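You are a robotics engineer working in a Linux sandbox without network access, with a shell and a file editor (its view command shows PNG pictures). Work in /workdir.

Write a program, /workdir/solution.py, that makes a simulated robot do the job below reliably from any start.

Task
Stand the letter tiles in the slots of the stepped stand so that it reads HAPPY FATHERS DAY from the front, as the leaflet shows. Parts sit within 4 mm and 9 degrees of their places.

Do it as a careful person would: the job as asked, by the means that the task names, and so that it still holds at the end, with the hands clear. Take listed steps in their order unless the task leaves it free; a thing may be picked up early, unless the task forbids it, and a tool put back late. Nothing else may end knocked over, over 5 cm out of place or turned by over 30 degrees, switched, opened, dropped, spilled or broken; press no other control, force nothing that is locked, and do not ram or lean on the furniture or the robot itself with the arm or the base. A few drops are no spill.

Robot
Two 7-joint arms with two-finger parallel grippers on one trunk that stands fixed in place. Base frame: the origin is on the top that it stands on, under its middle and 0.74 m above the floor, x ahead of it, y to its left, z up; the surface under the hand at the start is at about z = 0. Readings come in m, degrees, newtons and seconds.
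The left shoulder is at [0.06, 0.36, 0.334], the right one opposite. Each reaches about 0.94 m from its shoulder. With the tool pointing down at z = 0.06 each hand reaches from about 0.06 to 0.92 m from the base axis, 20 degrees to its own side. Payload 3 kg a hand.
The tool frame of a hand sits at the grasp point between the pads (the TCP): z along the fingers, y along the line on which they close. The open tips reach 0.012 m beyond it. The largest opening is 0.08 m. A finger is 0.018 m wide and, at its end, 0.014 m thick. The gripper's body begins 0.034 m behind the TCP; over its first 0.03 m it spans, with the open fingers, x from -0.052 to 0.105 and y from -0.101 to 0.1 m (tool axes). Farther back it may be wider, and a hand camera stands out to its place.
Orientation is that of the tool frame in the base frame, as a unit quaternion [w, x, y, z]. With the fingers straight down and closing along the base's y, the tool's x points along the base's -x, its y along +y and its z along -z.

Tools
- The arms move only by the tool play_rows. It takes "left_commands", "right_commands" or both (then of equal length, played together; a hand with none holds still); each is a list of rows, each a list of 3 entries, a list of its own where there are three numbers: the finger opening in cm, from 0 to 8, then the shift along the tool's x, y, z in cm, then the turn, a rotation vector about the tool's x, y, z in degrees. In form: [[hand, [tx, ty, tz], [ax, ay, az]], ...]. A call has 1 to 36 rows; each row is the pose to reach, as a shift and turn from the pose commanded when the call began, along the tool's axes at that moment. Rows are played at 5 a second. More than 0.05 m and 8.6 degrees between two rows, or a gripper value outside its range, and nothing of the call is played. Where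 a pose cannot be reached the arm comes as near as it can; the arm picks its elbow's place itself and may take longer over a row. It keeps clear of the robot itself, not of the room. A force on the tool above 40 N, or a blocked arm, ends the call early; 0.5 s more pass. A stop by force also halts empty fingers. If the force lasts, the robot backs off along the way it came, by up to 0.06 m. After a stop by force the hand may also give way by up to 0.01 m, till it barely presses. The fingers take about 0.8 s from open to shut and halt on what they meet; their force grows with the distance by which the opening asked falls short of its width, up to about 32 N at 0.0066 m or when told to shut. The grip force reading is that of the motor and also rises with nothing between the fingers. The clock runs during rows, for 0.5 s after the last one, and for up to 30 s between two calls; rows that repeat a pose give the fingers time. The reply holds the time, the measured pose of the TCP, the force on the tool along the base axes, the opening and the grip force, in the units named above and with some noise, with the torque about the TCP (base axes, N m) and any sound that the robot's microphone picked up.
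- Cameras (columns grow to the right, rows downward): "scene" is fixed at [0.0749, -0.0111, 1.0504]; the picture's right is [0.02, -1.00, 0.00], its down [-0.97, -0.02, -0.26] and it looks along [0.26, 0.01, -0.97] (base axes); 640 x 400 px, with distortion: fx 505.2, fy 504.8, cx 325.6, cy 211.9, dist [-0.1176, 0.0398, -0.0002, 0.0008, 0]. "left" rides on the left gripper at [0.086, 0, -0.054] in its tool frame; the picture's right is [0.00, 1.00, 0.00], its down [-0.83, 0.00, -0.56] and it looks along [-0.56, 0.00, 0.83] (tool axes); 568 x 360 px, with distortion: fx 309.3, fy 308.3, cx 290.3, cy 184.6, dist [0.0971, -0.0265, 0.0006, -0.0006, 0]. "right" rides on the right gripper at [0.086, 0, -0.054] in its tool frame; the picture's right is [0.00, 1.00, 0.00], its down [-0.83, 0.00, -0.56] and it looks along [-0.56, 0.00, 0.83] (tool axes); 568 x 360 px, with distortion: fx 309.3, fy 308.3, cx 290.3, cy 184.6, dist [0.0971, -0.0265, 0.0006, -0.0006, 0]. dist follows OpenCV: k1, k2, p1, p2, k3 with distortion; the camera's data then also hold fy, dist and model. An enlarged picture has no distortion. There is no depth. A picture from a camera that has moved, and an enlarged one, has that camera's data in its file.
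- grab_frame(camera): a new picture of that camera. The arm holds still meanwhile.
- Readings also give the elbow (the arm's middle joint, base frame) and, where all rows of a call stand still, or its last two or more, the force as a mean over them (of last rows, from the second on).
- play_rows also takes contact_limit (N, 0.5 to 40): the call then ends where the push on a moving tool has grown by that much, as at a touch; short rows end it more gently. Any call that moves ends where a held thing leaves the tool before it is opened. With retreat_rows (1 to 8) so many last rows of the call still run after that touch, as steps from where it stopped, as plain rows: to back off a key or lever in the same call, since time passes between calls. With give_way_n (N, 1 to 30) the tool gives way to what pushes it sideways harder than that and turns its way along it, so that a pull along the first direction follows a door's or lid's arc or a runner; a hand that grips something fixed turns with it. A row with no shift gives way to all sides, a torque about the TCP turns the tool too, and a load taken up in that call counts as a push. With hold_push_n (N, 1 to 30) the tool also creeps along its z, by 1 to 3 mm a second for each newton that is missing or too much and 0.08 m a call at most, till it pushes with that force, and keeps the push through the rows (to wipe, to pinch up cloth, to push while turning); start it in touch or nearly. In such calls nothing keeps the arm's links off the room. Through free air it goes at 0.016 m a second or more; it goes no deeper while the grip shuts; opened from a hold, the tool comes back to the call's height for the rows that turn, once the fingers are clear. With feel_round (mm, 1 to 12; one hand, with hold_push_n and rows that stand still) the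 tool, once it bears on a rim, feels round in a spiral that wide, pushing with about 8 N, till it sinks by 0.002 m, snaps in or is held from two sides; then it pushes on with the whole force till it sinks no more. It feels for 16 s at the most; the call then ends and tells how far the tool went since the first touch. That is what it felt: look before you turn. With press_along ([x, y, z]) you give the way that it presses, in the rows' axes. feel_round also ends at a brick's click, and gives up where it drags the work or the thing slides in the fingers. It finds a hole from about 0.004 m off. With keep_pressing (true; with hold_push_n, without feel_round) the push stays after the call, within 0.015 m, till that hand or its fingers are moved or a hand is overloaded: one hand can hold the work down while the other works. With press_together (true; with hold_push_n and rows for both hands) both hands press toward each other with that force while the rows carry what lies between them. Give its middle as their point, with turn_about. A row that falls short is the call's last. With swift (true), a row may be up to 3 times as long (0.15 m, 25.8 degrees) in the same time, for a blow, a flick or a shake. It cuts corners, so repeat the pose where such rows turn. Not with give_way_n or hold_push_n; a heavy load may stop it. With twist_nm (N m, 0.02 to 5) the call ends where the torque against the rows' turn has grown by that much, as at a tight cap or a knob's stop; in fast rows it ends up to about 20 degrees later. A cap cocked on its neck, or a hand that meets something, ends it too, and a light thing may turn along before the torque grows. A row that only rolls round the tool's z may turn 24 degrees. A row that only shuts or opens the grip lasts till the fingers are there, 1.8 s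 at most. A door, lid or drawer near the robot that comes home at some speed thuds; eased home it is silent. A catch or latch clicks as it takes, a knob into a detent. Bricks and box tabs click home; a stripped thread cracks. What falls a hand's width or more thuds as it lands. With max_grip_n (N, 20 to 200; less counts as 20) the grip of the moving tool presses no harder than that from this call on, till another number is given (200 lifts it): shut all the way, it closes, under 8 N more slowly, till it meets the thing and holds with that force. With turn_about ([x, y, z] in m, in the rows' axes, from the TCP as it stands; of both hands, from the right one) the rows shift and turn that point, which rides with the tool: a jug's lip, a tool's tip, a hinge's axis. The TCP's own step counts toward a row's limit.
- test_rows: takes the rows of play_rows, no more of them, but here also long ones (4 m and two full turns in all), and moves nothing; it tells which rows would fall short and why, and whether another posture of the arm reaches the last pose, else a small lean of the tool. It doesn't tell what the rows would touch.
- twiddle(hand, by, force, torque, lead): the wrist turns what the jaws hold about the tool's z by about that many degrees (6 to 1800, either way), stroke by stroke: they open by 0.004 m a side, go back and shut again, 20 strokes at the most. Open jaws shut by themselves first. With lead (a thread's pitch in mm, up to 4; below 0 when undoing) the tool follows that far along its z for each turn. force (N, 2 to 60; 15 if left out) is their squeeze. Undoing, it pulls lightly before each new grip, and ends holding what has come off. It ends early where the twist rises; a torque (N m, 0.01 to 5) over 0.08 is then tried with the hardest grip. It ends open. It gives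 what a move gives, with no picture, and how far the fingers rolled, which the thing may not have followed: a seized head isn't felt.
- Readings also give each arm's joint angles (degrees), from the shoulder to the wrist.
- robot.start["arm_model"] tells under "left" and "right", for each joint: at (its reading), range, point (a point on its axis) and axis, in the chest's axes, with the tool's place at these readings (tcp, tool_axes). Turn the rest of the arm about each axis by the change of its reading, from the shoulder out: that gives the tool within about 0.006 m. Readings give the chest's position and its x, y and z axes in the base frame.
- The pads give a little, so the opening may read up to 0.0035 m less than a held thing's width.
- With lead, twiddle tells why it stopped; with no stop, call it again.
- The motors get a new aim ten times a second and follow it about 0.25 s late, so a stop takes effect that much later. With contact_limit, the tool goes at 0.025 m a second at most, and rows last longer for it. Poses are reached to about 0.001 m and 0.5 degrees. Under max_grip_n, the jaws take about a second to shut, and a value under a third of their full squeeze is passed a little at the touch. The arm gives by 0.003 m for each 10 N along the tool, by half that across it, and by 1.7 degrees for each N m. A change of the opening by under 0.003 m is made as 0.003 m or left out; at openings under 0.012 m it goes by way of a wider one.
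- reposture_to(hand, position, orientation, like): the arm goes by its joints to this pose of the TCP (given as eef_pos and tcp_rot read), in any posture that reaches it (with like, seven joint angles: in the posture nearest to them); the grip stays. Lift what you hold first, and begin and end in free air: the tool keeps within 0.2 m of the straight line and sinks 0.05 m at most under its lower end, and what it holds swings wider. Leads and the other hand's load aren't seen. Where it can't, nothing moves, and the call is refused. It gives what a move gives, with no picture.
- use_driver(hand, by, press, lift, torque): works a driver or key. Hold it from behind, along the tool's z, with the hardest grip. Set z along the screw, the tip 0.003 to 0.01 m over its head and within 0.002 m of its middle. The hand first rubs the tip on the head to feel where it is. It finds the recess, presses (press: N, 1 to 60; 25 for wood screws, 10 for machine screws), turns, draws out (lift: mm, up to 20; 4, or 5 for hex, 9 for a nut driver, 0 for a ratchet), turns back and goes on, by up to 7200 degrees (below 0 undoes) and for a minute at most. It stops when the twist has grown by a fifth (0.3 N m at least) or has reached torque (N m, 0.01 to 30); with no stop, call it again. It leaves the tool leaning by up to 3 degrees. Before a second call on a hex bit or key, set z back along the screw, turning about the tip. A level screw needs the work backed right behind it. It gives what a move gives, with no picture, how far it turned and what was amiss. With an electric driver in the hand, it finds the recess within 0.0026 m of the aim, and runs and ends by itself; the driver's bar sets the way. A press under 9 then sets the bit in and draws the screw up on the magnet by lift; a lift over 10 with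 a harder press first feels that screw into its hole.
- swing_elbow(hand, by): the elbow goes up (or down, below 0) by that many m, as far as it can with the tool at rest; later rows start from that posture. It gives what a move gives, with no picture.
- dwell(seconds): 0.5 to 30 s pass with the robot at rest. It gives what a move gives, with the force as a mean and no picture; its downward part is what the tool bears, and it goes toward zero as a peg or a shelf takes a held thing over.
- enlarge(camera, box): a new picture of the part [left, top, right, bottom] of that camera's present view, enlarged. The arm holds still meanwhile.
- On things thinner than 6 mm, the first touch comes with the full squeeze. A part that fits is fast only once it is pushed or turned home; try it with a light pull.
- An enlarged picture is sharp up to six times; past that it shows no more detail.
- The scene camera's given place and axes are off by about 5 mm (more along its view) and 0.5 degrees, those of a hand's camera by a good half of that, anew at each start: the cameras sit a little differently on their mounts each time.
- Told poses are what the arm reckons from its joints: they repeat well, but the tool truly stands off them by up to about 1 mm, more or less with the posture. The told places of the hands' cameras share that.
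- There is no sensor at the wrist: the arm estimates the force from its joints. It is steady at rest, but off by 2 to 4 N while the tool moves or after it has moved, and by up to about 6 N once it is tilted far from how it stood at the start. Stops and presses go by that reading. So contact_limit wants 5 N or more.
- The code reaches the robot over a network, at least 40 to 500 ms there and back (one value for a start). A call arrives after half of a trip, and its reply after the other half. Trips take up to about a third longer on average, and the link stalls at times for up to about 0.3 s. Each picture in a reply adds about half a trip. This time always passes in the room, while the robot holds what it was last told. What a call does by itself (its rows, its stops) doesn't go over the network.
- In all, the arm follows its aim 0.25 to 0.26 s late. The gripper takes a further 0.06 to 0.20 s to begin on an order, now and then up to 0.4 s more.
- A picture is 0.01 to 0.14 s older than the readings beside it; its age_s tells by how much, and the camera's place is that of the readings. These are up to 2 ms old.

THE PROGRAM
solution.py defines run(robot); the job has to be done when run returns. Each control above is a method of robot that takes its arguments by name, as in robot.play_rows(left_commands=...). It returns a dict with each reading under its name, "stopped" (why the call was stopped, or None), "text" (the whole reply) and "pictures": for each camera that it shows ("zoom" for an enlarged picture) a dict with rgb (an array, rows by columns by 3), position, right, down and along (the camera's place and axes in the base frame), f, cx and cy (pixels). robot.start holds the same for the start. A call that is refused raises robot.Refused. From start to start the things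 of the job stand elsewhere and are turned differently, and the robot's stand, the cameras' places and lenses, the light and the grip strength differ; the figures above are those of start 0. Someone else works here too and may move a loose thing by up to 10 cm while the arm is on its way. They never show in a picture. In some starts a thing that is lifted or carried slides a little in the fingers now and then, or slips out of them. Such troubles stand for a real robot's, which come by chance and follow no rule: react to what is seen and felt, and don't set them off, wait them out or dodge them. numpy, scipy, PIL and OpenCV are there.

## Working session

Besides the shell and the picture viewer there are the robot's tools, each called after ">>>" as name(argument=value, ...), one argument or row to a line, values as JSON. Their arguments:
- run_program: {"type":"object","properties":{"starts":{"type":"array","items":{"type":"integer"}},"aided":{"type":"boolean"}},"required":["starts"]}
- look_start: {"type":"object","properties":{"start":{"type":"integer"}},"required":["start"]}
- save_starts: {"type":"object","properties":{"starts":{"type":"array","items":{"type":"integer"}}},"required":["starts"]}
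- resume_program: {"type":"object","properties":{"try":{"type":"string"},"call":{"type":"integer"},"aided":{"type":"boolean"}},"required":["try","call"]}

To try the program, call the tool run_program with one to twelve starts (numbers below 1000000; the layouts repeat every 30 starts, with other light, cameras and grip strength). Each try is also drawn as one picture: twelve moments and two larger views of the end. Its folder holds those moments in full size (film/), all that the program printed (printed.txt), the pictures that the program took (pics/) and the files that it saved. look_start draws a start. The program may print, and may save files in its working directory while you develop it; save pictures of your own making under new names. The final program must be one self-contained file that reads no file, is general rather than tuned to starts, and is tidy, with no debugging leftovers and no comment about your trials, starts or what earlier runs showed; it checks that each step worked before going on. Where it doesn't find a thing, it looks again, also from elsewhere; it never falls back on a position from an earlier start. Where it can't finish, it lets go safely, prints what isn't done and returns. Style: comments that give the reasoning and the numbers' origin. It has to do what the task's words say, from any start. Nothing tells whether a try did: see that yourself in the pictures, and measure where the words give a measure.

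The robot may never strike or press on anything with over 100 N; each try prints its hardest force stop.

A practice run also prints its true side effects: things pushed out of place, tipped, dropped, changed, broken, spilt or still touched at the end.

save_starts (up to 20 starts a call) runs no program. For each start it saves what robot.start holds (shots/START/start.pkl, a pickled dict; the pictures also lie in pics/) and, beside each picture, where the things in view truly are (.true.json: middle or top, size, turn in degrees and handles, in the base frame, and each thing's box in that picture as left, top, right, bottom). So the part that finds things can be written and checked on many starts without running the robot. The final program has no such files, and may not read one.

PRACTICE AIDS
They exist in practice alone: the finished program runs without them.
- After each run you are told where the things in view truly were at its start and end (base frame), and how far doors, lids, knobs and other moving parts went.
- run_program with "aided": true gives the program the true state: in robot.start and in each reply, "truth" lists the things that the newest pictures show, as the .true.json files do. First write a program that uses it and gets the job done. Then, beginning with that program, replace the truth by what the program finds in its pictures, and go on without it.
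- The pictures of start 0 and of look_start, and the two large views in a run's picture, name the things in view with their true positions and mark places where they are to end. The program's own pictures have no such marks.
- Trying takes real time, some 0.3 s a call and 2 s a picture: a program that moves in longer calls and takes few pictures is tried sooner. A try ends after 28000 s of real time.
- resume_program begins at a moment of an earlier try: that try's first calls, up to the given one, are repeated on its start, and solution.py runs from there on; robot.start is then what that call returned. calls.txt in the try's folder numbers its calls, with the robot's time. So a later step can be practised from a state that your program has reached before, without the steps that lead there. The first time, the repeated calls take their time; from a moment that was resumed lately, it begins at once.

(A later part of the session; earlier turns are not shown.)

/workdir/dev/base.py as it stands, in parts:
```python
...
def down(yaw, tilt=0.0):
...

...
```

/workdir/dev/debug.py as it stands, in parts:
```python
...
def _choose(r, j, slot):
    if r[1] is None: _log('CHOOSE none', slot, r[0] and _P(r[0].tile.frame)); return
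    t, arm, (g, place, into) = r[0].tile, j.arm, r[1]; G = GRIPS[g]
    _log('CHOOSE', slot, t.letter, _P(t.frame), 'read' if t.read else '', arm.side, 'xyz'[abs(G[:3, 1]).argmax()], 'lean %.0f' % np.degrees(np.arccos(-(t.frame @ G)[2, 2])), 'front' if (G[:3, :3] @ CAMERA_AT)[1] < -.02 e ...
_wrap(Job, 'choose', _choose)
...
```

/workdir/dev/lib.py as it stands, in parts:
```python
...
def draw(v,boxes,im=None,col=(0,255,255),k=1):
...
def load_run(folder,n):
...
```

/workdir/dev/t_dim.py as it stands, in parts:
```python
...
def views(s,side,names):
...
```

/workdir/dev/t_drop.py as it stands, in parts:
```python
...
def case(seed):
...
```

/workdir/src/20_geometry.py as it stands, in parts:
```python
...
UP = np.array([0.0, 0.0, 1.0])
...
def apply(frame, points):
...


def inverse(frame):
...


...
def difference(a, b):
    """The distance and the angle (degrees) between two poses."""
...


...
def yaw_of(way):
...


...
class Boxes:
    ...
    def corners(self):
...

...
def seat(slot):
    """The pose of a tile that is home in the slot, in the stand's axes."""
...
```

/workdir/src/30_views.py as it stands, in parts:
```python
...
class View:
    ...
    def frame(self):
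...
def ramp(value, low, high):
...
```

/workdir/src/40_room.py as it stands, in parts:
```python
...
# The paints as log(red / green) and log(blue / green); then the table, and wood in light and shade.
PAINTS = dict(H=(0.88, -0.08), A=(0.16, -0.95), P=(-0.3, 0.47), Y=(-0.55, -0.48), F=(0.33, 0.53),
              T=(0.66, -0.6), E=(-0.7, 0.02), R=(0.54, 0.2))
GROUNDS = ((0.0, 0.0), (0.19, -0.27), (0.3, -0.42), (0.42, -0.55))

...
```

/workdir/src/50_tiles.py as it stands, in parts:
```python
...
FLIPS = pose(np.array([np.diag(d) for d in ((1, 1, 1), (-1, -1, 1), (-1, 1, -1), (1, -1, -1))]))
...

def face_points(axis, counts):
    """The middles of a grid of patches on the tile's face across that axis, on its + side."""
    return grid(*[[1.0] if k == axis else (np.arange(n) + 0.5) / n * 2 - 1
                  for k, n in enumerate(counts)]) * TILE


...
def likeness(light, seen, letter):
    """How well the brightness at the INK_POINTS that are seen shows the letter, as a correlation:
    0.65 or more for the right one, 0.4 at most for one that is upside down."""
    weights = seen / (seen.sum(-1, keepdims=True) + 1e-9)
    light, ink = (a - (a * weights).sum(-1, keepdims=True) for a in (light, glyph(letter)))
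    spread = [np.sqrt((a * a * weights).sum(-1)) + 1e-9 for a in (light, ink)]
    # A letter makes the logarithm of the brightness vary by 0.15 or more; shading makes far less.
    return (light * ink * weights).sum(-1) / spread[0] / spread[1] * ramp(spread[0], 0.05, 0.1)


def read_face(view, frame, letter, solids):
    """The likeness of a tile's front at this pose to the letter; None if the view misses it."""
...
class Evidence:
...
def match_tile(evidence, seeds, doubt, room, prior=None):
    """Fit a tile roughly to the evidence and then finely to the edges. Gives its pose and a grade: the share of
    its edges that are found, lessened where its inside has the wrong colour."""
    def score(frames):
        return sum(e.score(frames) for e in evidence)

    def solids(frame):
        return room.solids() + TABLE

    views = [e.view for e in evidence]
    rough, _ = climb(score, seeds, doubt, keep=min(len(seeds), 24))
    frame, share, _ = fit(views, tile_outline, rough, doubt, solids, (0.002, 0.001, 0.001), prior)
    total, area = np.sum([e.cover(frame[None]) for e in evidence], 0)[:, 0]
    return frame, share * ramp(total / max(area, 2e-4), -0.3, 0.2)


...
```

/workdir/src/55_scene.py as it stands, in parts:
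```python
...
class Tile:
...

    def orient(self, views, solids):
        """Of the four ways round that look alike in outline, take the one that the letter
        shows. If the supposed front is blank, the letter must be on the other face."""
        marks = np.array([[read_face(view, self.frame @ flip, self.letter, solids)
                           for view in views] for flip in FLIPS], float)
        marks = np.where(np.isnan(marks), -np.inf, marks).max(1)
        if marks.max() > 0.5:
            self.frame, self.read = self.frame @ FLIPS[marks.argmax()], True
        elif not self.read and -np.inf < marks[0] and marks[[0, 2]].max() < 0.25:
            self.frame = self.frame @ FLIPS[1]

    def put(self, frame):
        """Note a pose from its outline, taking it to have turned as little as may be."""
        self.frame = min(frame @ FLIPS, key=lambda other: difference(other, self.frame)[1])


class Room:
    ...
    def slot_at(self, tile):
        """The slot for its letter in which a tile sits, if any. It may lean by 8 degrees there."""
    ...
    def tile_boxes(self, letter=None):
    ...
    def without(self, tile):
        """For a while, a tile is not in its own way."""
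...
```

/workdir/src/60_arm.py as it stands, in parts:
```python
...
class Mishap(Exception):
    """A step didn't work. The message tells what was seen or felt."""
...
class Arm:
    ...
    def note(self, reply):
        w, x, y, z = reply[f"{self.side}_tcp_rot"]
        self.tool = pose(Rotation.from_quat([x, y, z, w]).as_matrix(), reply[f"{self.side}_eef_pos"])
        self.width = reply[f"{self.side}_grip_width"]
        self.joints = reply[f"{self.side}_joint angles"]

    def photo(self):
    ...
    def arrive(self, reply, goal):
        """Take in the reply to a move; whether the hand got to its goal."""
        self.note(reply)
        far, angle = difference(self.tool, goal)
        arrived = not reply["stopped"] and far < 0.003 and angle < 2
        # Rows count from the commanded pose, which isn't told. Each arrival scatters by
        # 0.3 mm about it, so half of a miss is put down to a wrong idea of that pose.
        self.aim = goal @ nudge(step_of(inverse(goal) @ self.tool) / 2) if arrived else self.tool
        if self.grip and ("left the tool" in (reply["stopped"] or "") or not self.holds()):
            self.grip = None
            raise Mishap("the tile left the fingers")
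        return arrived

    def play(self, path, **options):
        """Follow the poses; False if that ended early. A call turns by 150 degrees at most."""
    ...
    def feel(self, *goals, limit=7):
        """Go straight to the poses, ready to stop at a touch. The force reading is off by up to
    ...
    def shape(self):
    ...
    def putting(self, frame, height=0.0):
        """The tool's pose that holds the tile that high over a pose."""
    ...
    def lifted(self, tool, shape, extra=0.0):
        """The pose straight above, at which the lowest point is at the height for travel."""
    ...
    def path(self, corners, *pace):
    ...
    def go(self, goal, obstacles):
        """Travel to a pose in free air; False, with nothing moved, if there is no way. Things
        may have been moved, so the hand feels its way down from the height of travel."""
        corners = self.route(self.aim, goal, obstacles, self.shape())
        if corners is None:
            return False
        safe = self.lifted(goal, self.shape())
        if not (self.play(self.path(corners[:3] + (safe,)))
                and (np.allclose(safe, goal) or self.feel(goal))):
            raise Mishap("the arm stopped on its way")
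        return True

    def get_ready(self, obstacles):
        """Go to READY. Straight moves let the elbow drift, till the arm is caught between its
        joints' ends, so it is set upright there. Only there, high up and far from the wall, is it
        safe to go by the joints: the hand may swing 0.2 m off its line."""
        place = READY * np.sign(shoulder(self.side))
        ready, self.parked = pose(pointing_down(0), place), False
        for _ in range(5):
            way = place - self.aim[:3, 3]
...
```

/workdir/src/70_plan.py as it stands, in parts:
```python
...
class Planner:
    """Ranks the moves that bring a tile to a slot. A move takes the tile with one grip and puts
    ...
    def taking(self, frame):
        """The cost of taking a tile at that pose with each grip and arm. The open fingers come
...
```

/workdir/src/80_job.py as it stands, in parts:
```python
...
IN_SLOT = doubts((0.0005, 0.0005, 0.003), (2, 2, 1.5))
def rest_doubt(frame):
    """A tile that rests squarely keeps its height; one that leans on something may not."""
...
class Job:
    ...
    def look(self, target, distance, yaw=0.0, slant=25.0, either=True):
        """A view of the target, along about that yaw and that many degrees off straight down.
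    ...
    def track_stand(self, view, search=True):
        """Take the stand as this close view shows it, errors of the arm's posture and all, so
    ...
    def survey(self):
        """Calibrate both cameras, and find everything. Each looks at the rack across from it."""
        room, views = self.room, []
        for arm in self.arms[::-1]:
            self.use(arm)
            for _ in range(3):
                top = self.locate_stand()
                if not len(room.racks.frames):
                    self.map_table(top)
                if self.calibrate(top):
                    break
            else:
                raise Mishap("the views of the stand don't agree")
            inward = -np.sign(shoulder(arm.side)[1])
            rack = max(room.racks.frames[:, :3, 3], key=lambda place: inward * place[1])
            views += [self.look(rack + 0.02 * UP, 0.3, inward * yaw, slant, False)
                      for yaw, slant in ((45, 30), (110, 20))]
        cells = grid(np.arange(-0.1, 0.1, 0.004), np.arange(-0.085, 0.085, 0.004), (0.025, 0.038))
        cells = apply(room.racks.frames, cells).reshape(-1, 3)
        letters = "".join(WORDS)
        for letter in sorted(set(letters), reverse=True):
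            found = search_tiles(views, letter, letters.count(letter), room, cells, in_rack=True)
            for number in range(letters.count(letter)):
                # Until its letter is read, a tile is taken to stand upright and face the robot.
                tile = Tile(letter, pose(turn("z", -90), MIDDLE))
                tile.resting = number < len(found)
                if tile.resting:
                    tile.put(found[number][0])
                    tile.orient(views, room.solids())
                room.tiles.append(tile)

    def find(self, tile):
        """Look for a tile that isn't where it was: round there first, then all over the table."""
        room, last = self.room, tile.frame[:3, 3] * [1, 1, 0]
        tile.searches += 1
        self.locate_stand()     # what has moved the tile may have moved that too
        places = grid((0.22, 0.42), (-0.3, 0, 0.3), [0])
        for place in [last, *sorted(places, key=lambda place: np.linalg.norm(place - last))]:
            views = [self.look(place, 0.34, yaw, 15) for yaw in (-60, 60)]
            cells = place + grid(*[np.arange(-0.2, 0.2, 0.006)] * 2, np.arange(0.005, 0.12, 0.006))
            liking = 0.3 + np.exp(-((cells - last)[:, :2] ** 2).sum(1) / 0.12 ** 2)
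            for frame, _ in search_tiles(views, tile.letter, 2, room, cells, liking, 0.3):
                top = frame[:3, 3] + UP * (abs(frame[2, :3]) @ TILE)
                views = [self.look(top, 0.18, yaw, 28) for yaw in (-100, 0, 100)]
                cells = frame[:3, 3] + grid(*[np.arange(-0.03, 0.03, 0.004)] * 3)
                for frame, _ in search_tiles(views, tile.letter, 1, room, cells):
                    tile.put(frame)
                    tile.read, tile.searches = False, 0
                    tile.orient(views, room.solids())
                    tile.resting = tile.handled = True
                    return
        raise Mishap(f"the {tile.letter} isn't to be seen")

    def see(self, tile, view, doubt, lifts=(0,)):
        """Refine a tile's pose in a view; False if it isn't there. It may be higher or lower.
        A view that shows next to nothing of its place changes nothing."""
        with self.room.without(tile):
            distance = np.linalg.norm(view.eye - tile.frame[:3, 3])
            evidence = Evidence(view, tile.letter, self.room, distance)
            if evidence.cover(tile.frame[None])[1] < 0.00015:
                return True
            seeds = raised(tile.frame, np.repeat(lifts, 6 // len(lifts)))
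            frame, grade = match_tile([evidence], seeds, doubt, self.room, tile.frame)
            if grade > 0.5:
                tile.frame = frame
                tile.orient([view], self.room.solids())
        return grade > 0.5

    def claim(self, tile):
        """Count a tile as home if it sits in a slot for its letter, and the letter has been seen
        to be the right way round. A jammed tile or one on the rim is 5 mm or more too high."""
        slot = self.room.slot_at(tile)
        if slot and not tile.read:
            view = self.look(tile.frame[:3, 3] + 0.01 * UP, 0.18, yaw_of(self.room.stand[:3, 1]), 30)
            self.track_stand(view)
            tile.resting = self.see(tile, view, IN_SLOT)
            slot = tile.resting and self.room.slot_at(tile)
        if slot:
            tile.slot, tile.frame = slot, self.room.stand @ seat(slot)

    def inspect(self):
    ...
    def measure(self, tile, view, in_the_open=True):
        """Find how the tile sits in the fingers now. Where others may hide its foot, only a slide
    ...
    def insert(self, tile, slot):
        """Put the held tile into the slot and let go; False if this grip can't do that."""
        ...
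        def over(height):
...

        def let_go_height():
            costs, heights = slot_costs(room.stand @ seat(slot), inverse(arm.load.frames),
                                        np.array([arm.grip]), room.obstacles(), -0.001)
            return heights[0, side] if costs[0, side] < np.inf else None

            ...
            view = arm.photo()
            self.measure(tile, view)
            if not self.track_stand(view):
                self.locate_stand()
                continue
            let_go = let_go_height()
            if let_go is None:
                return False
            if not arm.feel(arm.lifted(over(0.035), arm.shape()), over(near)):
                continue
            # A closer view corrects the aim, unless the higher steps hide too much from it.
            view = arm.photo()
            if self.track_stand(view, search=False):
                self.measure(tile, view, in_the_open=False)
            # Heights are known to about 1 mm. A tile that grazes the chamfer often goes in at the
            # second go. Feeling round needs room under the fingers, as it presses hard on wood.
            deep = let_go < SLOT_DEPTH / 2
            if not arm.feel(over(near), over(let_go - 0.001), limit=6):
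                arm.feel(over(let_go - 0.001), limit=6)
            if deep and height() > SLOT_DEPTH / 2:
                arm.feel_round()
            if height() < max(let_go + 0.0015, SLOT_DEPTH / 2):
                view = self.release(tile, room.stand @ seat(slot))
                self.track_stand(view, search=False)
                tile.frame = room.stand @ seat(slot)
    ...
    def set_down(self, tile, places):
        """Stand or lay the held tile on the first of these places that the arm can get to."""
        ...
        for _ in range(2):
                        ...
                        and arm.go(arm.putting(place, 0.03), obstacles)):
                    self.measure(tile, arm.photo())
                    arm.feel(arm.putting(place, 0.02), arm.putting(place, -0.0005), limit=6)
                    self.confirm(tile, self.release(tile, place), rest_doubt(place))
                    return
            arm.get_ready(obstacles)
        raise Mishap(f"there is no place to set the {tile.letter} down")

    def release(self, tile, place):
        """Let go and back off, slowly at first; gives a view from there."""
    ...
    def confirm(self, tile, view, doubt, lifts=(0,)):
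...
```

```bash
cd /workdir && grep -n -e INSPECT -e SHOVE runs/018_start31/log.txt | tail -30; tail -22 runs/018_start31/log.txt | cut -c1-150; cat runs/018_start31/printed.txt | tail -4; cat dev/t_drop.py
```

```text
338:  1165 FORCED SHOVE
341:  1209 SHOVE True [ 541. -373.    4.] z[ 5. -9. -0.] y[ 0. -0. 10.]
587:  2316 FORCED SHOVE
590:  2345 SHOVE True [ 290. -115.   38.] z[-6.  6.  5.] y[ 1.  7. -7.]
620:  2448 SHOVE True [ 290. -115.   39.] z[-6.  6.  5.] y[ 1.  7. -7.]
650:  2537 SHOVE True [ 291. -115.   38.] z[-6.  6.  5.] y[ 1.  7. -7.]
680:  2645 SHOVE True [ 291. -115.   38.] z[-6.  6.  5.] y[ 1.  7. -7.]
710:  2732 SHOVE True [ 291. -115.   38.] z[-6.  6.  5.] y[ 1.  7. -7.]
752:  2808 INSPECT True
773:  2901 SHOVE True [ 291. -115.   38.] z[-6.  6.  5.] y[ 1.  7. -7.]
803:  3006 SHOVE True [ 290. -116.   38.] z[-6.  6.  5.] y[ 1.  7. -7.]
833:  3104 SHOVE True [ 289. -115.   38.] z[-6.  6.  5.] y[ 1.  7. -7.]
865:  3204 SHOVE True [ 289. -115.   38.] z[-6.  6.  5.] y[ 1.  7. -7.]
895:  3303 SHOVE True [ 302. -122.   36.] z[-9.  4.  3.] y[ 1.  7. -7.]
925:  3399 SHOVE True [264. -53.  36.] z[-9.  4.  3.] y[ 1.  7. -7.]
968:  3454 INSPECT False
1331:  5046 SHOVE True [ 300. -122.   37.] z[-9.  4.  0.] y[ 3.  7. -6.]
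1361:  5137 SHOVE True [ 279. -128.   36.] z[-9.  4.  3.] y[ 1.  7. -7.]
1391:  5217 SHOVE True [ 281. -129.   35.] z[-9.  3.  3.] y[-0.  7. -8.]
1421:  5300 SHOVE True [ 281. -129.   33.] z[-9.  3.  2.] y[ 1.  7. -7.]
1451:  5404 SHOVE True [ 281. -129.   33.] z[-9.  3.  2.] y[ 1.  7. -8.]
1481:  5501 SHOVE True [ 281. -129.   33.] z[-9.  3.  2.] y[ 1.  6. -8.]
1523:  5560 INSPECT False
1910:  6805 SHOVE True [ 281. -129.   33.] z[-9.  3.  2.] y[ 1.  6. -8.]
1940:  6894 SHOVE True [ 277. -131.   26.] z[-10.   2.   0.] y[ -0.   0. -10.]
1970:  6980 SHOVE True [ 277. -132.   26.] z[-10.   2.   0.] y[ -0.   0. -10.]
2000:  7084 SHOVE True [ 278. -134.   26.] z[-10.   2.   0.] y[ -0.   0. -10.]
2030:  7174 SHOVE True [ 251. -132.   26.] z[-10.   2.   0.] y[ -0.   0. -10.]
2060:  7277 SHOVE True [ 224. -125.   26.] z[-10.   2.   0.] y[ -0.   0. -10.]
2102:  7356 INSPECT True
  7331   match [509, 507, 508] 0.93 [268. -79.  26.] z[-10.   2.   0.] y[ -0.   0. -10.]
  7331   match [509, 507, 508] 0.93 [268. -79.  26.] z[-10.   2.  -0.] y[  0.  -0. -10.]
  7331   match [509, 507, 508] 0.93 [268. -79.  26.] z[-10.   2.   0.] y[  0.   0. -10.]
  7331 search A ['0.93 [268. -79.  26.]']
  7331 FOUND A [268. -79.  26.] z[-10.   2.   0.] y[ -0.   0. -10.] True err [0. 0. 0.] tilt 90/90
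  7331   claim A None True
  7335   stand v510 0.99 [-0.7 -0.1 -0.5] [ 0.  -0.1  0.1]
  7335   tile v510 1.00 [0.3 0.2 0.2] [ 0.6 -0.8 -0.2]
  7335   tile v510 0.97 [-0.3  0.1 -0.1] [ 0.8 -0.3 -0.3]
  7335   tile v510 0.97 [-0.3  0.2  0.2] [ 0.4 -0.6 -0.3]
  7335   tile v510 0.65 [-0.5 -0.1 -0.1] [-0.3 -0.3 -0. ]
  7335   tile v510 0.96 [ 0.   0.2 -0.3] [ 0.8  0.1 -0.6]
  7335   tile v510 0.91 [-0.3  0.1  0.5] [ 0.7 -0.3  0.4]
  7335   tile v510 0.97 [-0.5 -0.   0.8] [1.9 0.8 0.5]
  7356   stand v511 1.00 [-0.1 -0.  -0.2] [ 0.  -0.1 -0. ]
  7356   tile v511 0.92 [ 0.2  0.2 -0.2] [-0.1 -0.4  0. ]
  7356   tile v511 1.00 [0.4 0.3 0.2] [0.9 0.4 0.6]
  7356   tile v511 0.93 [ 0.4 -0.1 -0.6] [-1.4 -0.4 -0.4]
  7356   tile v511 0.67 [ 0.2  0.1 -0.4] [0.6 0.5 0.4]
  7356   tile v511 1.00 [0.1 0.1 0.4] [-0.4  0.2 -1. ]
  7356   tile v511 0.80 [-0.3 -0.2  1. ] [-0.2  1.   1. ]
  7356 INSPECT True
DAY, letter 1: the D didn't stay where it was put
DAY, letter 1: the tile left the fingers
Not in place: D of DAY, A of DAY
clock 7368 cpu 1623 pics 511
# my own box model: where do dropped tiles come to rest, and can the planner reach them?
from t_plan import *
import mujoco
def box(f,h,extra=''):
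    x,y,z,w=Rotation.from_matrix(f[:3,:3]).as_quat()
    return '<geom type="box" pos="%f %f %f" quat="%f %f %f %f" size="%f %f %f" %s/>'%(*f[:3,3],w,x,y,z,*h,extra)
def drop(room,frame,vel,rng):
    s=room.solids()
    xml='<mujoco><option timestep="0.001"/><default><geom friction="0.6"/></default><worldbody><geom type="plane" size="2 2 .1"/>'+''.join(box(f,h) for f,h in zip(s.frames,s.halves))+'<body><freejoint/>'+box(np.eye(4),TILE,'density="700"')+'</body></worldbody></mujoco>'
    m=mujoco.MjModel.from_xml_string(xml); d=mujoco.MjData(m)
    x,y,z,w=Rotation.from_matrix(frame[:3,:3]).as_quat(); d.qpos[:]=[*frame[:3,3],w,x,y,z]; d.qvel[:3]=vel; d.qvel[3:]=rng.normal(size=3)*2
    mujoco.mj_step(m,d,2000); w,x,y,z=d.qpos[3:]
    return pose(Rotation.from_quat([x,y,z,w]).as_matrix(),d.qpos[:3].copy())
def case(seed):
    rng=np.random.default_rng(seed); room=truth_room(seed%30); n=rng.integers(15)
    for slot in ORDER[:n+1]:
        t=[t for t in room.tiles if t.letter==letter_of(slot) and not t.slot][0]
        if slot!=ORDER[n]: t.frame=room.stand@seat(slot); t.slot=slot
    a,b=t.frame,room.stand@seat(slot); u=np.clip(rng.uniform(-.15,1.3),0,1)
    f=a@nudge(u*step_of(inverse(a)@b)); f[2,3]=.147; way=(b-a)[:3,3]*[1,1,0]
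    t.resting=False; t.frame=drop(room,f,way/np.linalg.norm(way)*.18*(0<u<1),rng); t.resting=t.handled=True
    return room,t,slot
if __name__=='__main__':
  for seed in range(int(sys.argv[1]),int(sys.argv[2])):
    room,t,slot=case(seed); t0=time.time(); pl=Planner(room,t,slot); m=pl.moves(True)
    tilt=np.degrees(np.arccos(abs(t.frame[2,:3]).max()))
    out='%d %s z%.0f %s tilt%.0f'%(seed,slot,t.frame[2,3]*1000,'xyz'[abs(t.frame[2,:3]).argmax()],tilt)
    if m: out+=' move %.1f %s n%d'%(m[0][0],desc(m[0][2]),len({(a[1],a[2]) for a in m}))
    else:
        out+=' NONE'
        for k in range(5):
            sh=pl.shoves()
            if not sh: out+=' STUCK'; break
            t.frame=room.laid_down(np.array([squared(sh[0][2]@inverse(sh[0][1])@t.frame)]*2))[1]
            out+=' %.0f'%(1000*difference(sh[0][1],sh[0][2])[0]); m=pl.moves(True)
            if m: out+=' ok'; break
        else: out+=' STUCK'
    print(out,'t%.0f'%(time.time()-t0),flush=True)
```

```bash
cd /workdir && python3 - <<'E'
import sys; sys.path.insert(0,'dev')
from lib import *
ims=[]
for n in (510,511):
    v,r=load_run('runs/018_start31',n)
    ims.append(draw(v,r.tile_boxes(),k=2))
    for t in v.d['truth']:
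        if 'tile' in t['name'] and t['tilt']>2: print(n,t)
cv2.imwrite('/tmp/o.png',np.vstack(ims))
E
```

```text
510 {'name': 'letter tile', 'centre': [0.268, -0.079, 0.026], 'size': [0.032, 0.008, 0.044], 'yaw': 79.0, 'tilt': 90, 'foot_top_z': [0.022, 0.03]}
510 {'name': 'letter tile', 'centre': [0.368, -0.034, 0.066], 'size': [0.032, 0.008, 0.044], 'yaw': -43.0, 'tilt': 90, 'foot_top_z': [0.05, 0.082]}
510 {'name': 'letter tile', 'centre': [0.52, -0.31, 0.004], 'size': [0.032, 0.008, 0.044], 'yaw': 0.0, 'tilt': 90, 'foot_top_z': [0.0, 0.008]}
511 {'name': 'letter tile', 'centre': [0.268, -0.079, 0.026], 'size': [0.032, 0.008, 0.044], 'yaw': 79.0, 'tilt': 90, 'foot_top_z': [0.022, 0.03]}
511 {'name': 'letter tile', 'centre': [0.368, -0.034, 0.066], 'size': [0.032, 0.008, 0.044], 'yaw': -43.0, 'tilt': 90, 'foot_top_z': [0.05, 0.082]}
511 {'name': 'letter tile', 'centre': [0.52, -0.31, 0.004], 'size': [0.032, 0.008, 0.044], 'yaw': 0.0, 'tilt': 90, 'foot_top_z': [0.0, 0.008]}
```

View /tmp/o.png

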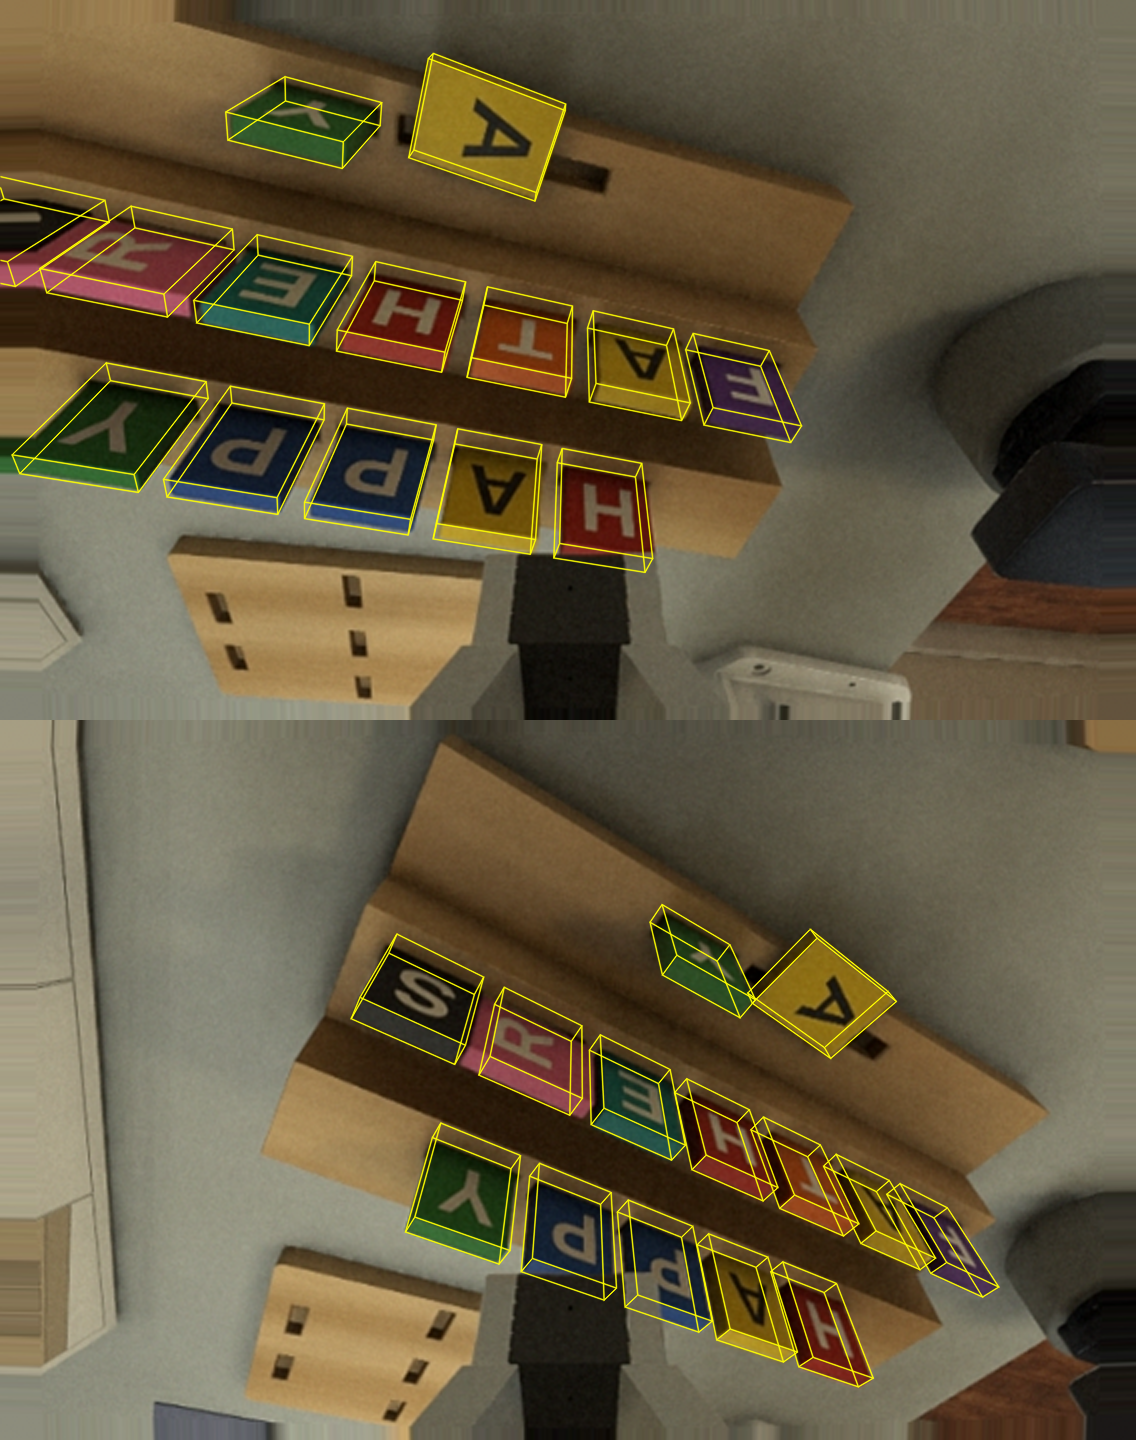

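```bash
cd /workdir && sed -n '1936,1941p;1964,1971p;1994,2001p;2024,2031p;2054,2061p' runs/018_start31/log.txt | cut -c1-190; cat dev/t_plan.py | head -30
```

```text
  6853   claim A None True
  6853 CHOOSE none (2, 1) [277. -61.  26.] z[-10.   2.   0.] y[ -0.   0. -10.]
  6885   STOP changed by as much as was asked; the com None
  6885   play ended [ 1.6  0.5 -5.5] [-0.  -0.1  0.2] [-0.9, -1.2, 2.6] [59.6, 25.0, 5.4, 131.7, -26.4, 38.0, -11.8]
  6894 SHOVE True [ 277. -131.   26.] z[-10.   2.   0.] y[ -0.   0. -10.]
  6898   stand v480 0.85 [0.7 0.3 0. ] [ 0.  0. -0.]
  6943 search A ['0.91 [277. -62.  26.]']
  6943 FOUND A [277. -62.  26.] z[-10.   2.   0.] y[ -0.   0. -10.] True err [-1. -0.  0.] tilt 90/90
  6943   claim A None True
  6943 CHOOSE none (2, 1) [277. -62.  26.] z[-10.   2.   0.] y[ -0.   0. -10.]
  6971   STOP changed by as much as was asked; the com None
  6971   play ended [-0.5 -1.5 -5.2] [ 0.  -0.   0.2] [-3.2, 0.1, 4.3] [48.7, 24.8, 15.4, 133.5, -42.6, 36.3, -160.2]
  6980 SHOVE True [ 277. -132.   26.] z[-10.   2.   0.] y[ -0.   0. -10.]
  6989   stand v486 0.84 [0.4 0.  0. ] [0. 0. 0.]
  7033 search A ['0.91 [278. -64.  26.]']
  7033 FOUND A [278. -64.  26.] z[-10.   2.   0.] y[ -0.   0. -10.] True err [ 0. -0.  0.] tilt 90/90
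  7033   claim A None True
  7033 CHOOSE none (2, 1) [278. -64.  26.] z[-10.   2.   0.] y[ -0.   0. -10.]
  7075   STOP changed by as much as was asked; the com None
  7075   play ended [ 1.5 -0.4 -5.7] [-0.   0.1 -0.1] [-1.2, 0.1, 4.5] [59.5, 24.9, 5.8, 131.6, -16.3, 39.5, -20.4]
  7084 SHOVE True [ 278. -134.   26.] z[-10.   2.   0.] y[ -0.   0. -10.]
  7088   stand v492 0.85 [-0.1  0.2  0. ] [0. 0. 0.]
  7133 search A ['0.88 [278. -68.  26.]']
  7133 FOUND A [278. -68.  26.] z[-10.   2.   0.] y[ -0.   0. -10.] True err [-0.  0.  0.] tilt 90/90
  7133   claim A None True
  7133 CHOOSE none (2, 1) [278. -68.  26.] z[-10.   2.   0.] y[ -0.   0. -10.]
  7165   STOP changed by as much as was asked; the com None
  7165   play ended [ 1.5 -0.7 -5.3] [0.1 0.  0. ] [-1.4, -0.5, 3.3] [56.4, 25.0, 8.4, 131.6, -19.0, 38.2, -39.1]
  7174 SHOVE True [ 251. -132.   26.] z[-10.   2.   0.] y[ -0.   0. -10.]
  7179   stand v498 0.83 [0.7 0.1 0. ] [0. 0. 0.]
  7223 search A ['0.88 [273. -76.  26.]']
  7223 FOUND A [273. -76.  26.] z[-10.   2.   0.] y[ -0.   0. -10.] True err [-1.  0.  0.] tilt 90/90
  7223   claim A None True
  7223 CHOOSE none (2, 1) [273. -76.  26.] z[-10.   2.   0.] y[ -0.   0. -10.]
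  7268   STOP changed by as much as was asked; the com None
  7268   play ended [ 0.4 -1.  -5.3] [-0.2  0.1 -0.3] [-1.0, 0.2, 3.4] [73.8, 24.1, -8.2, 135.3, -14.3, 26.9, -177.0]
  7277 SHOVE True [ 224. -125.   26.] z[-10.   2.   0.] y[ -0.   0. -10.]
  7286   stand v504 0.86 [0.1 0.1 0. ] [ 0.   0.  -0.1]
from lib import *
print(len(GRIPS))
def truth_room(k):
    f=glob.glob(W+f'shots/{k}/pics/*scene*.true.json')[0]; t=json.load(open(f)); tr=[v for v in t.values() if isinstance(v,list) and v and isinstance(v[0],dict)][0]
    room=Room(); st=[x for x in tr if 'stand' in x['name']][0]; room.stand=tpose(st); room.stand[2,3]=0
    P=np.array([x['centre'][:2] for x in tr if 'tile' in x['name']])
    sh=min([(0,0),(0,.05),(0,-.05),(0,-.1),(-.05,.05),(-.05,0),(0,.1),(-.05,-.05)],key=lambda s:np.linalg.norm(P[:,None]-s-np.array([q[:2] for q in STD]),axis=2).min(1).sum())
    room.tiles=[Tile(c,pose(turn('z',-90),(x+sh[0],y+sh[1],.027))) for x,y,c in STD]
    room.racks=Boxes([pose(at=(.335+sh[0],y+sh[1],.007)) for y in(.28,-.27)],[RACK]*2)
    room.leaflet=Boxes.spanning((-.21,.21,0,.004,0,.297)).moved(pose(turn('z',-90)@turn('x',-28),(max(.5+sh[0],STAND_BOXES.moved(room.stand).corners()[:,0].max()+.02),sh[1],0)))
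    room.unseen=Boxes(); sp=grid(np.arange(.16,.5,.02),np.arange(-.4,.4,.02),[0.]); room.spots=sp
    return room
ORDER=[(r,p) for r,w in enumerate(WORDS) for p in list(range(0,len(w),2))+list(range(1,len(w),2))]
def desc(g):
    G=GRIPS[g]; return 'xyz'[abs(G[:3,1]).argmax()]+'%d'%np.degrees(np.arccos(-G[2,2]))+('f' if (G[:3,:3]@CAMERA_AT)[1]<-.02 else 'b')
if __name__=='__main__':
  for k in map(int,sys.argv[1:]):
    room=truth_room(k); t0=time.time(); out=''
    for slot in ORDER:
        c=WORDS[slot[0]][slot[1]]; opts=[]
        for t in room.tiles:
            if t.letter==c and not t.slot:
                with room.without(t): pl=Planner(room,slot); m=pl.moves(t.frame,False)
                opts.append((m[0][0] if m else 99,t,m,pl))
        d=[o for o in opts if o[0]<3.5]; o=max(d,key=lambda o:o[0]) if d else min(opts,key=lambda o:o[0])
        t=o[1]; m=o[2] if d else o[3].moves(t.frame,True)
        out+=f' {c}:'+(f'{m[0][0]:.1f}{"lr"[m[0][1]]}{desc(m[0][2])}{"" if m[0][4] else "*"}' if m else 'NONE')
        t.frame=room.stand@seat(slot); t.slot=slot
    print(k,out,'t%.0f'%(time.time()-t0))
```

```bash
cd /workdir && python3 - <<'E'
def sub(p,a,b,n=1):
    s=open(p).read(); assert s.count(a)>=1,(p,a); open(p,'w').write(s.replace(a,b) if n==0 else s.replace(a,b,n))
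# colours
sub('src/40_room.py','''PAINTS = dict(H=(0.88, -0.08), A=(0.16, -0.95), P=(-0.3, 0.47), Y=(-0.55, -0.48), F=(0.33, 0.53),
              T=(0.66, -0.6), E=(-0.7, 0.02), R=(0.54, 0.2))
GROUNDS = ((0.0, 0.0), (0.19, -0.27), (0.3, -0.42), (0.42, -0.55))''','''PAINTS = dict(H=(0.88, -0.08), A=(0.16, -0.95), P=(-0.27, 0.45), Y=(-0.55, -0.48), F=(0.33, 0.53),
              T=(0.63, -0.5), E=(-0.6, -0.02), R=(0.65, 0.22))
GROUNDS = ((0.0, 0.0), (0.19, -0.27), (0.3, -0.42), (0.33, -0.5))''')
sub('src/50_tiles.py','''    """Fit a tile roughly to the evidence and then finely to the edges. Gives its pose and a grade: the share of
    its edges that are found, lessened where its inside has the wrong colour."""''','''    """Fit a tile roughly to the evidence and then finely to the edges. Gives its pose and a
    grade: the share of its edges that are found, lessened where its inside has the wrong colour.
    Shade and glare change colours, so they count less where the tile is expected anyway."""''')
sub('src/50_tiles.py','''    return frame, share * ramp(total / max(area, 2e-4), -0.3, 0.2)''','''    return frame, share * max(ramp(total / max(area, 2e-4), -0.3, 0.2), 0.7 * (prior is not None))''')
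# reading
sub('src/50_tiles.py','''    0.65 or more for the right one, 0.4 at most for one that is upside down."""''','''    0.45 to 0.95 for the right one, and up to 0.5 for one that is upside down."""''')
sub('src/55_scene.py','''    def orient(self, views, solids):
        """Of the four ways round that look alike in outline, take the one that the letter
        shows. If the supposed front is blank, the letter must be on the other face."""
        marks = np.array([[read_face(view, self.frame @ flip, self.letter, solids)
                           for view in views] for flip in FLIPS], float)
        marks = np.where(np.isnan(marks), -np.inf, marks).max(1)
        if marks.max() > 0.5:
            self.frame, self.read = self.frame @ FLIPS[marks.argmax()], True
        elif not self.read and -np.inf < marks[0] and marks[[0, 2]].max() < 0.25:
            self.frame = self.frame @ FLIPS[1]
''','''    def orient(self, views, solids, margin=0.15):
        """Of the four ways round that look alike in outline, take the one that the letter
        shows, if it beats its upside-down twin by the margin. If the supposed front is blank,
        the letter must be on the other face; False if that belies an earlier reading."""
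        marks = np.fmax.reduce(np.array([[read_face(view, self.frame @ flip, self.letter, solids)
                                          for flip in FLIPS] for view in views], float))
        clear = (marks > 0.45) & (marks > np.nan_to_num(np.roll(marks, 2), nan=0.5) + margin)
        if clear.any():
            self.frame, self.read = self.frame @ FLIPS[np.where(clear, marks, 0).argmax()], True
        elif marks[0] < 0.3 and not marks[2] > 0.3:
            if self.read:
                return False
            self.frame = self.frame @ FLIPS[1]
        return True
''')
sub('src/80_job.py','''            if grade > 0.5:
                tile.frame = frame
                tile.orient([view], self.room.solids())
        return grade > 0.5
''','''            if grade < 0.5:
                return False
            tile.frame = frame
            return tile.orient([view], self.room.solids())
''')
sub('src/80_job.py','''        slot = self.room.slot_at(tile)
        if slot and not tile.read:
            view = self.look(tile.frame[:3, 3] + 0.01 * UP, 0.18, yaw_of(self.room.stand[:3, 1]), 30)
            self.track_stand(view)
            tile.resting = self.see(tile, view, IN_SLOT)
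            slot = tile.resting and self.room.slot_at(tile)
        if slot:
            tile.slot, tile.frame = slot, self.room.stand @ seat(slot)
''','''        room, views = self.room, []
        for aside, slant in ((0, 30), (20, 45), (-20, 45)):
            if tile.resting and room.slot_at(tile) and not tile.read:
                yaw = yaw_of(room.stand[:3, 1]) + aside
                views.append(self.look(tile.frame[:3, 3] + 0.01 * UP, 0.18, yaw, slant))
                self.track_stand(views[-1])
                tile.resting = self.see(tile, views[-1], IN_SLOT)
        if views and not tile.read:
            with room.without(tile):
                tile.orient(views, room.solids(), margin=0)
        if tile.resting and room.slot_at(tile):
            tile.slot = room.slot_at(tile)
            tile.frame = room.stand @ seat(tile.slot)
''')
# no unchecked turns
sub('src/80_job.py','''        def let_go_height():''','''        def in_line():      # if not, the hand has to turn on a way that is checked
            return difference(arm.aim, over(0))[1] < 10

        def let_go_height():''')
sub('src/80_job.py','''            if not arm.feel(arm.lifted(over(0.035), arm.shape()), over(near)):
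                continue''','''            if not (in_line() and arm.feel(arm.lifted(over(0.035), arm.shape()), over(near))):
                continue''')
sub('src/80_job.py','''                self.measure(tile, view, in_the_open=False)
''','''                self.measure(tile, view, in_the_open=False)
            if not in_line():
                continue
''')
sub('src/80_job.py','''                    self.measure(tile, arm.photo())
                    arm.feel(arm.putting(place, 0.02), arm.putting(place, -0.0005), limit=6)
                    self.confirm(tile, self.release(tile, place), rest_doubt(place))
                    return
''','''                    self.measure(tile, arm.photo())
                    place = turned_like(place, tile.frame)      # its letter may have been read
                    if (difference(place, tile.frame)[1] < 10
                            or arm.go(arm.putting(place, 0.03), obstacles)):
                        arm.feel(arm.putting(place, 0.02), arm.putting(place, -0.0005), limit=6)
                        self.confirm(tile, self.release(tile, place), rest_doubt(place))
                        return
''')
sub('src/55_scene.py','''
    def put(self, frame):
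        """Note a pose from its outline, taking it to have turned as little as may be."""
        self.frame = min(frame @ FLIPS, key=lambda other: difference(other, self.frame)[1])
''','')
sub('src/50_tiles.py','''def face_points(''','''def turned_like(frame, other):
    """Of the four poses with the same outline, the one that is turned least from the other."""
    return min(frame @ FLIPS, key=lambda flipped: difference(flipped, other)[1])


def face_points(''')
sub('src/80_job.py','tile.put(found[number][0])','tile.frame = turned_like(found[number][0], tile.frame)')
sub('src/80_job.py','''                    tile.put(frame)
''','''                    tile.frame = turned_like(frame, tile.frame)
''')
# go
sub('src/60_arm.py','''        safe = self.lifted(goal, self.shape())
        if not (self.play(self.path(corners[:3] + (safe,)))
                and (np.allclose(safe, goal) or self.feel(goal))):
            raise Mishap("the arm stopped on its way")
        return True
''','''        safe = self.lifted(goal, self.shape())
        self.play(self.path(corners[:3] + (safe,)))
        if self.got_near(safe) and not np.allclose(safe, goal):
            self.feel(goal)
        if not self.got_near(goal):
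            raise Mishap("the arm stopped on its way")
        return True

    def got_near(self, goal):
        """Near the ends of its reach the arm may miss a pose by some millimetres."""
        far, angle = difference(self.tool, goal)
        return not self.stopped and far < 0.008 and angle < 4
''')
sub('src/60_arm.py','''        self.joints = reply[f"{self.side}_joint angles"]
''','''        self.joints, self.stopped = reply[f"{self.side}_joint angles"], reply.get("stopped")
''')
sub('src/60_arm.py','''        arrived = not reply["stopped"] and far''','''        arrived = not self.stopped and far''')
sub('src/60_arm.py','''(reply["stopped"] or "")''','''(self.stopped or "")''')
E
sed -i 's/np.degrees(np.arccos(-(t.frame @ G)\[2, 2\]))/np.degrees(np.arccos(np.clip(-(t.frame @ G)[2, 2], -1, 1)))/' dev/debug.py
cat > dev/t_nogrip.py <<'E'
from t_drop import *
for seed in range(int(sys.argv[1]),int(sys.argv[2])):
    room,t,slot=case(seed); pl=Planner(room,t,slot)
    if not np.isfinite(pl.taking(t.frame)).any():
        loc=apply(inverse(room.stand),t.frame[None,:3,3])[0]
        print(seed,slot,(t.frame[:3,3]*1000).round(),(loc*1000).round(),'xyz'[abs(t.frame[2,:3]).argmax()],'tilt%.0f'%np.degrees(np.arccos(abs(t.frame[2,:3]).max())),flush=True)
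E
cd dev; time python3 t_nogrip.py 0 600 > /tmp/nogrip.txt; wc -l /tmp/nogrip.txt; head -70 /tmp/nogrip.txt
```

```text
63 /tmp/nogrip.txt
1232
8 (1, 3) [339.  25.  54.] [ 5. -6. 54.] y tilt0
11 (0, 4) [281. 147.   4.] [ 45. 104.   4.] y tiltnan
16 (1, 6) [ 215. -208.    4.] [179.  67.   4.] y tiltnan
21 (0, 3) [268.  -1.   4.] [ 19. 105.   4.] y tilt0
30 (0, 2) [344. 166.   4.] [168.  40.   4.] y tilt0
48 (0, 2) [458.  86.   4.] [-85. 124.   4.] y tiltnan
53 (1, 5) [199. -32.  54.] [ 90. -21.  54.] y tilt0
55 (2, 1) [281.  12.  40.] [ -1. -45.  40.] y tilt43
65 (0, 4) [344.  31.   4.] [12. 98.  4.] y tilt0
66 (2, 1) [ 249. -101.   38.] [ -1. -58.  38.] x tilt0
84 (1, 1) [372. 123.  54.] [-80.  -3.  54.] y tilt0
91 (1, 5) [355. -27.  54.] [77. -4. 54.] y tilt0
93 (2, 1) [ 352. -144.   66.] [-52.   7.  66.] x tiltnan
122 (2, 0) [405. 174.  23.] [167. -10.  23.] z tilt48
138 (1, 1) [325.  96.  54.] [-81. -10.  54.] y tilt0
140 (1, 1) [225.  51.  66.] [-53.   1.  66.] x tilt0
146 (2, 2) [ 385. -155.    4.] [174.  -5.   4.] y tilt0
170 (1, 5) [373.  35.  66.] [95.  5. 66.] x tiltnan
179 (2, 1) [361. -88.  39.] [  7. -47.  39.] y tilt40
197 (2, 1) [412. -56.  36.] [  7. -49.  36.] y tilt45
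202 (0, 4) [285. 216.   4.] [167.  82.   4.] y tilt0
203 (0, 3) [ 219. -119.   11.] [170.  20.  11.] y tilt29
207 (0, 2) [369. 114.  22.] [-78.  89.  22.] z tilt0
225 (2, 0) [404. 104.  65.] [125.   9.  65.] x tilt41
242 (1, 5) [410.  35.  26.] [ 38. -61.  26.] y tilt0
253 (1, 6) [ 297. -158.    4.] [173. -15.   4.] y tilt0
255 (0, 4) [329. 148.  22.] [115.  96.  22.] z tilt0
262 (1, 5) [431. 227.  16.] [198. -61.  16.] x tiltnan
272 (0, 2) [392. 180.  16.] [168.   5.  16.] x tilt0
274 (1, 4) [ 413. -105.    4.] [138. 137.   4.] y tiltnan
292 (2, 1) [386.  35.  26.] [  2. -43.  26.] y tilt0
297 (0, 4) [289. 185.  15.] [-169.   32.   15.] y tilt25
299 (2, 0) [346.  49.  16.] [29. 89. 16.] x tilt0
306 (2, 0) [362.  82.  14.] [-153.   94.   14.] y tilt22
346 (1, 6) [ 191. -187.    4.] [184.  35.   4.] y tiltnan
347 (1, 3) [382.  22.  66.] [70.  6. 66.] x tilt0
353 (0, 4) [174. 348.  15.] [-273. -137.   15.] y tilt32
357 (1, 1) [278. 184.  12.] [-171.   21.   12.] y tilt35
371 (2, 1) [279. -15.  26.] [ -7. -50.  26.] y tilt0
377 (2, 0) [388.  50.  65.] [98. 10. 65.] x tilt41
382 (0, 0) [249.  83.   4.] [ 30. 100.   4.] y tilt0
385 (2, 2) [ 249. -118.    4.] [13. 89.  4.] y tilt0
402 (1, 3) [361.  89.  54.] [ 6. -7. 54.] y tilt0
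405 (1, 0) [ 269. -163.   12.] [-169.  -44.   12.] y tilt17
408 (1, 0) [ 256. -148.   14.] [169. -53.  14.] y tilt44
420 (1, 1) [356. -86.  54.] [-81.  -3.  54.] y tilt0
437 (1, 6) [419. 121.   4.] [176.   5.   4.] y tilt0
441 (1, 6) [239.  31.   4.] [60. 98.  4.] y tiltnan
455 (1, 3) [312. -57.  67.] [ 7.  4. 67.] y tilt40
459 (1, 0) [326. -59.   4.] [14. 97.  4.] y tiltnan
472 (0, 3) [229.  -1.   4.] [-56. 107.   4.] y tilt0
473 (0, 3) [ 224. -122.   12.] [171.  25.  12.] y tilt31
477 (1, 1) [280.  95.  54.] [-85.  -1.  54.] y tilt0
499 (1, 5) [325.  44.  66.] [-49.  11.  66.] x tilt30
507 (1, 3) [297. 193.  18.] [-174.   42.   18.] y tilt20
517 (1, 6) [ 182. -178.    4.] [134. 110.   4.] y tilt0
540 (0, 3) [ 273. -173.   14.] [-178.   68.   14.] y tilt24
547 (0, 3) [ 298. -130.    4.] [  9. 103.   4.] y tiltnan
550 (2, 1) [292.  -3.  26.] [  3. -54.  26.] y tilt0
553 (1, 1) [343.  75.  66.] [-65.  -2.  66.] x tilt18
568 (1, 5) [320. -82.  54.] [86. -2. 54.] y tilt0
593 (2, 1) [177.  65.  26.] [  1. -66.  26.] y tilt0/workdir/dev/t_nogrip.py:6: RuntimeWarning: invalid value encountered in arccos
  print(seed,slot,(t.frame[:3,3]*1000).round(),(loc*1000).round(),'xyz'[abs(t.frame[2,:3]).argmax()],'tilt%.0f'%np.degrees(np.arccos(abs(t.frame[2,:3]).max())),flush=True)

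real	1m42.807s
user	1m42.433s
sys	0m0.451s
```

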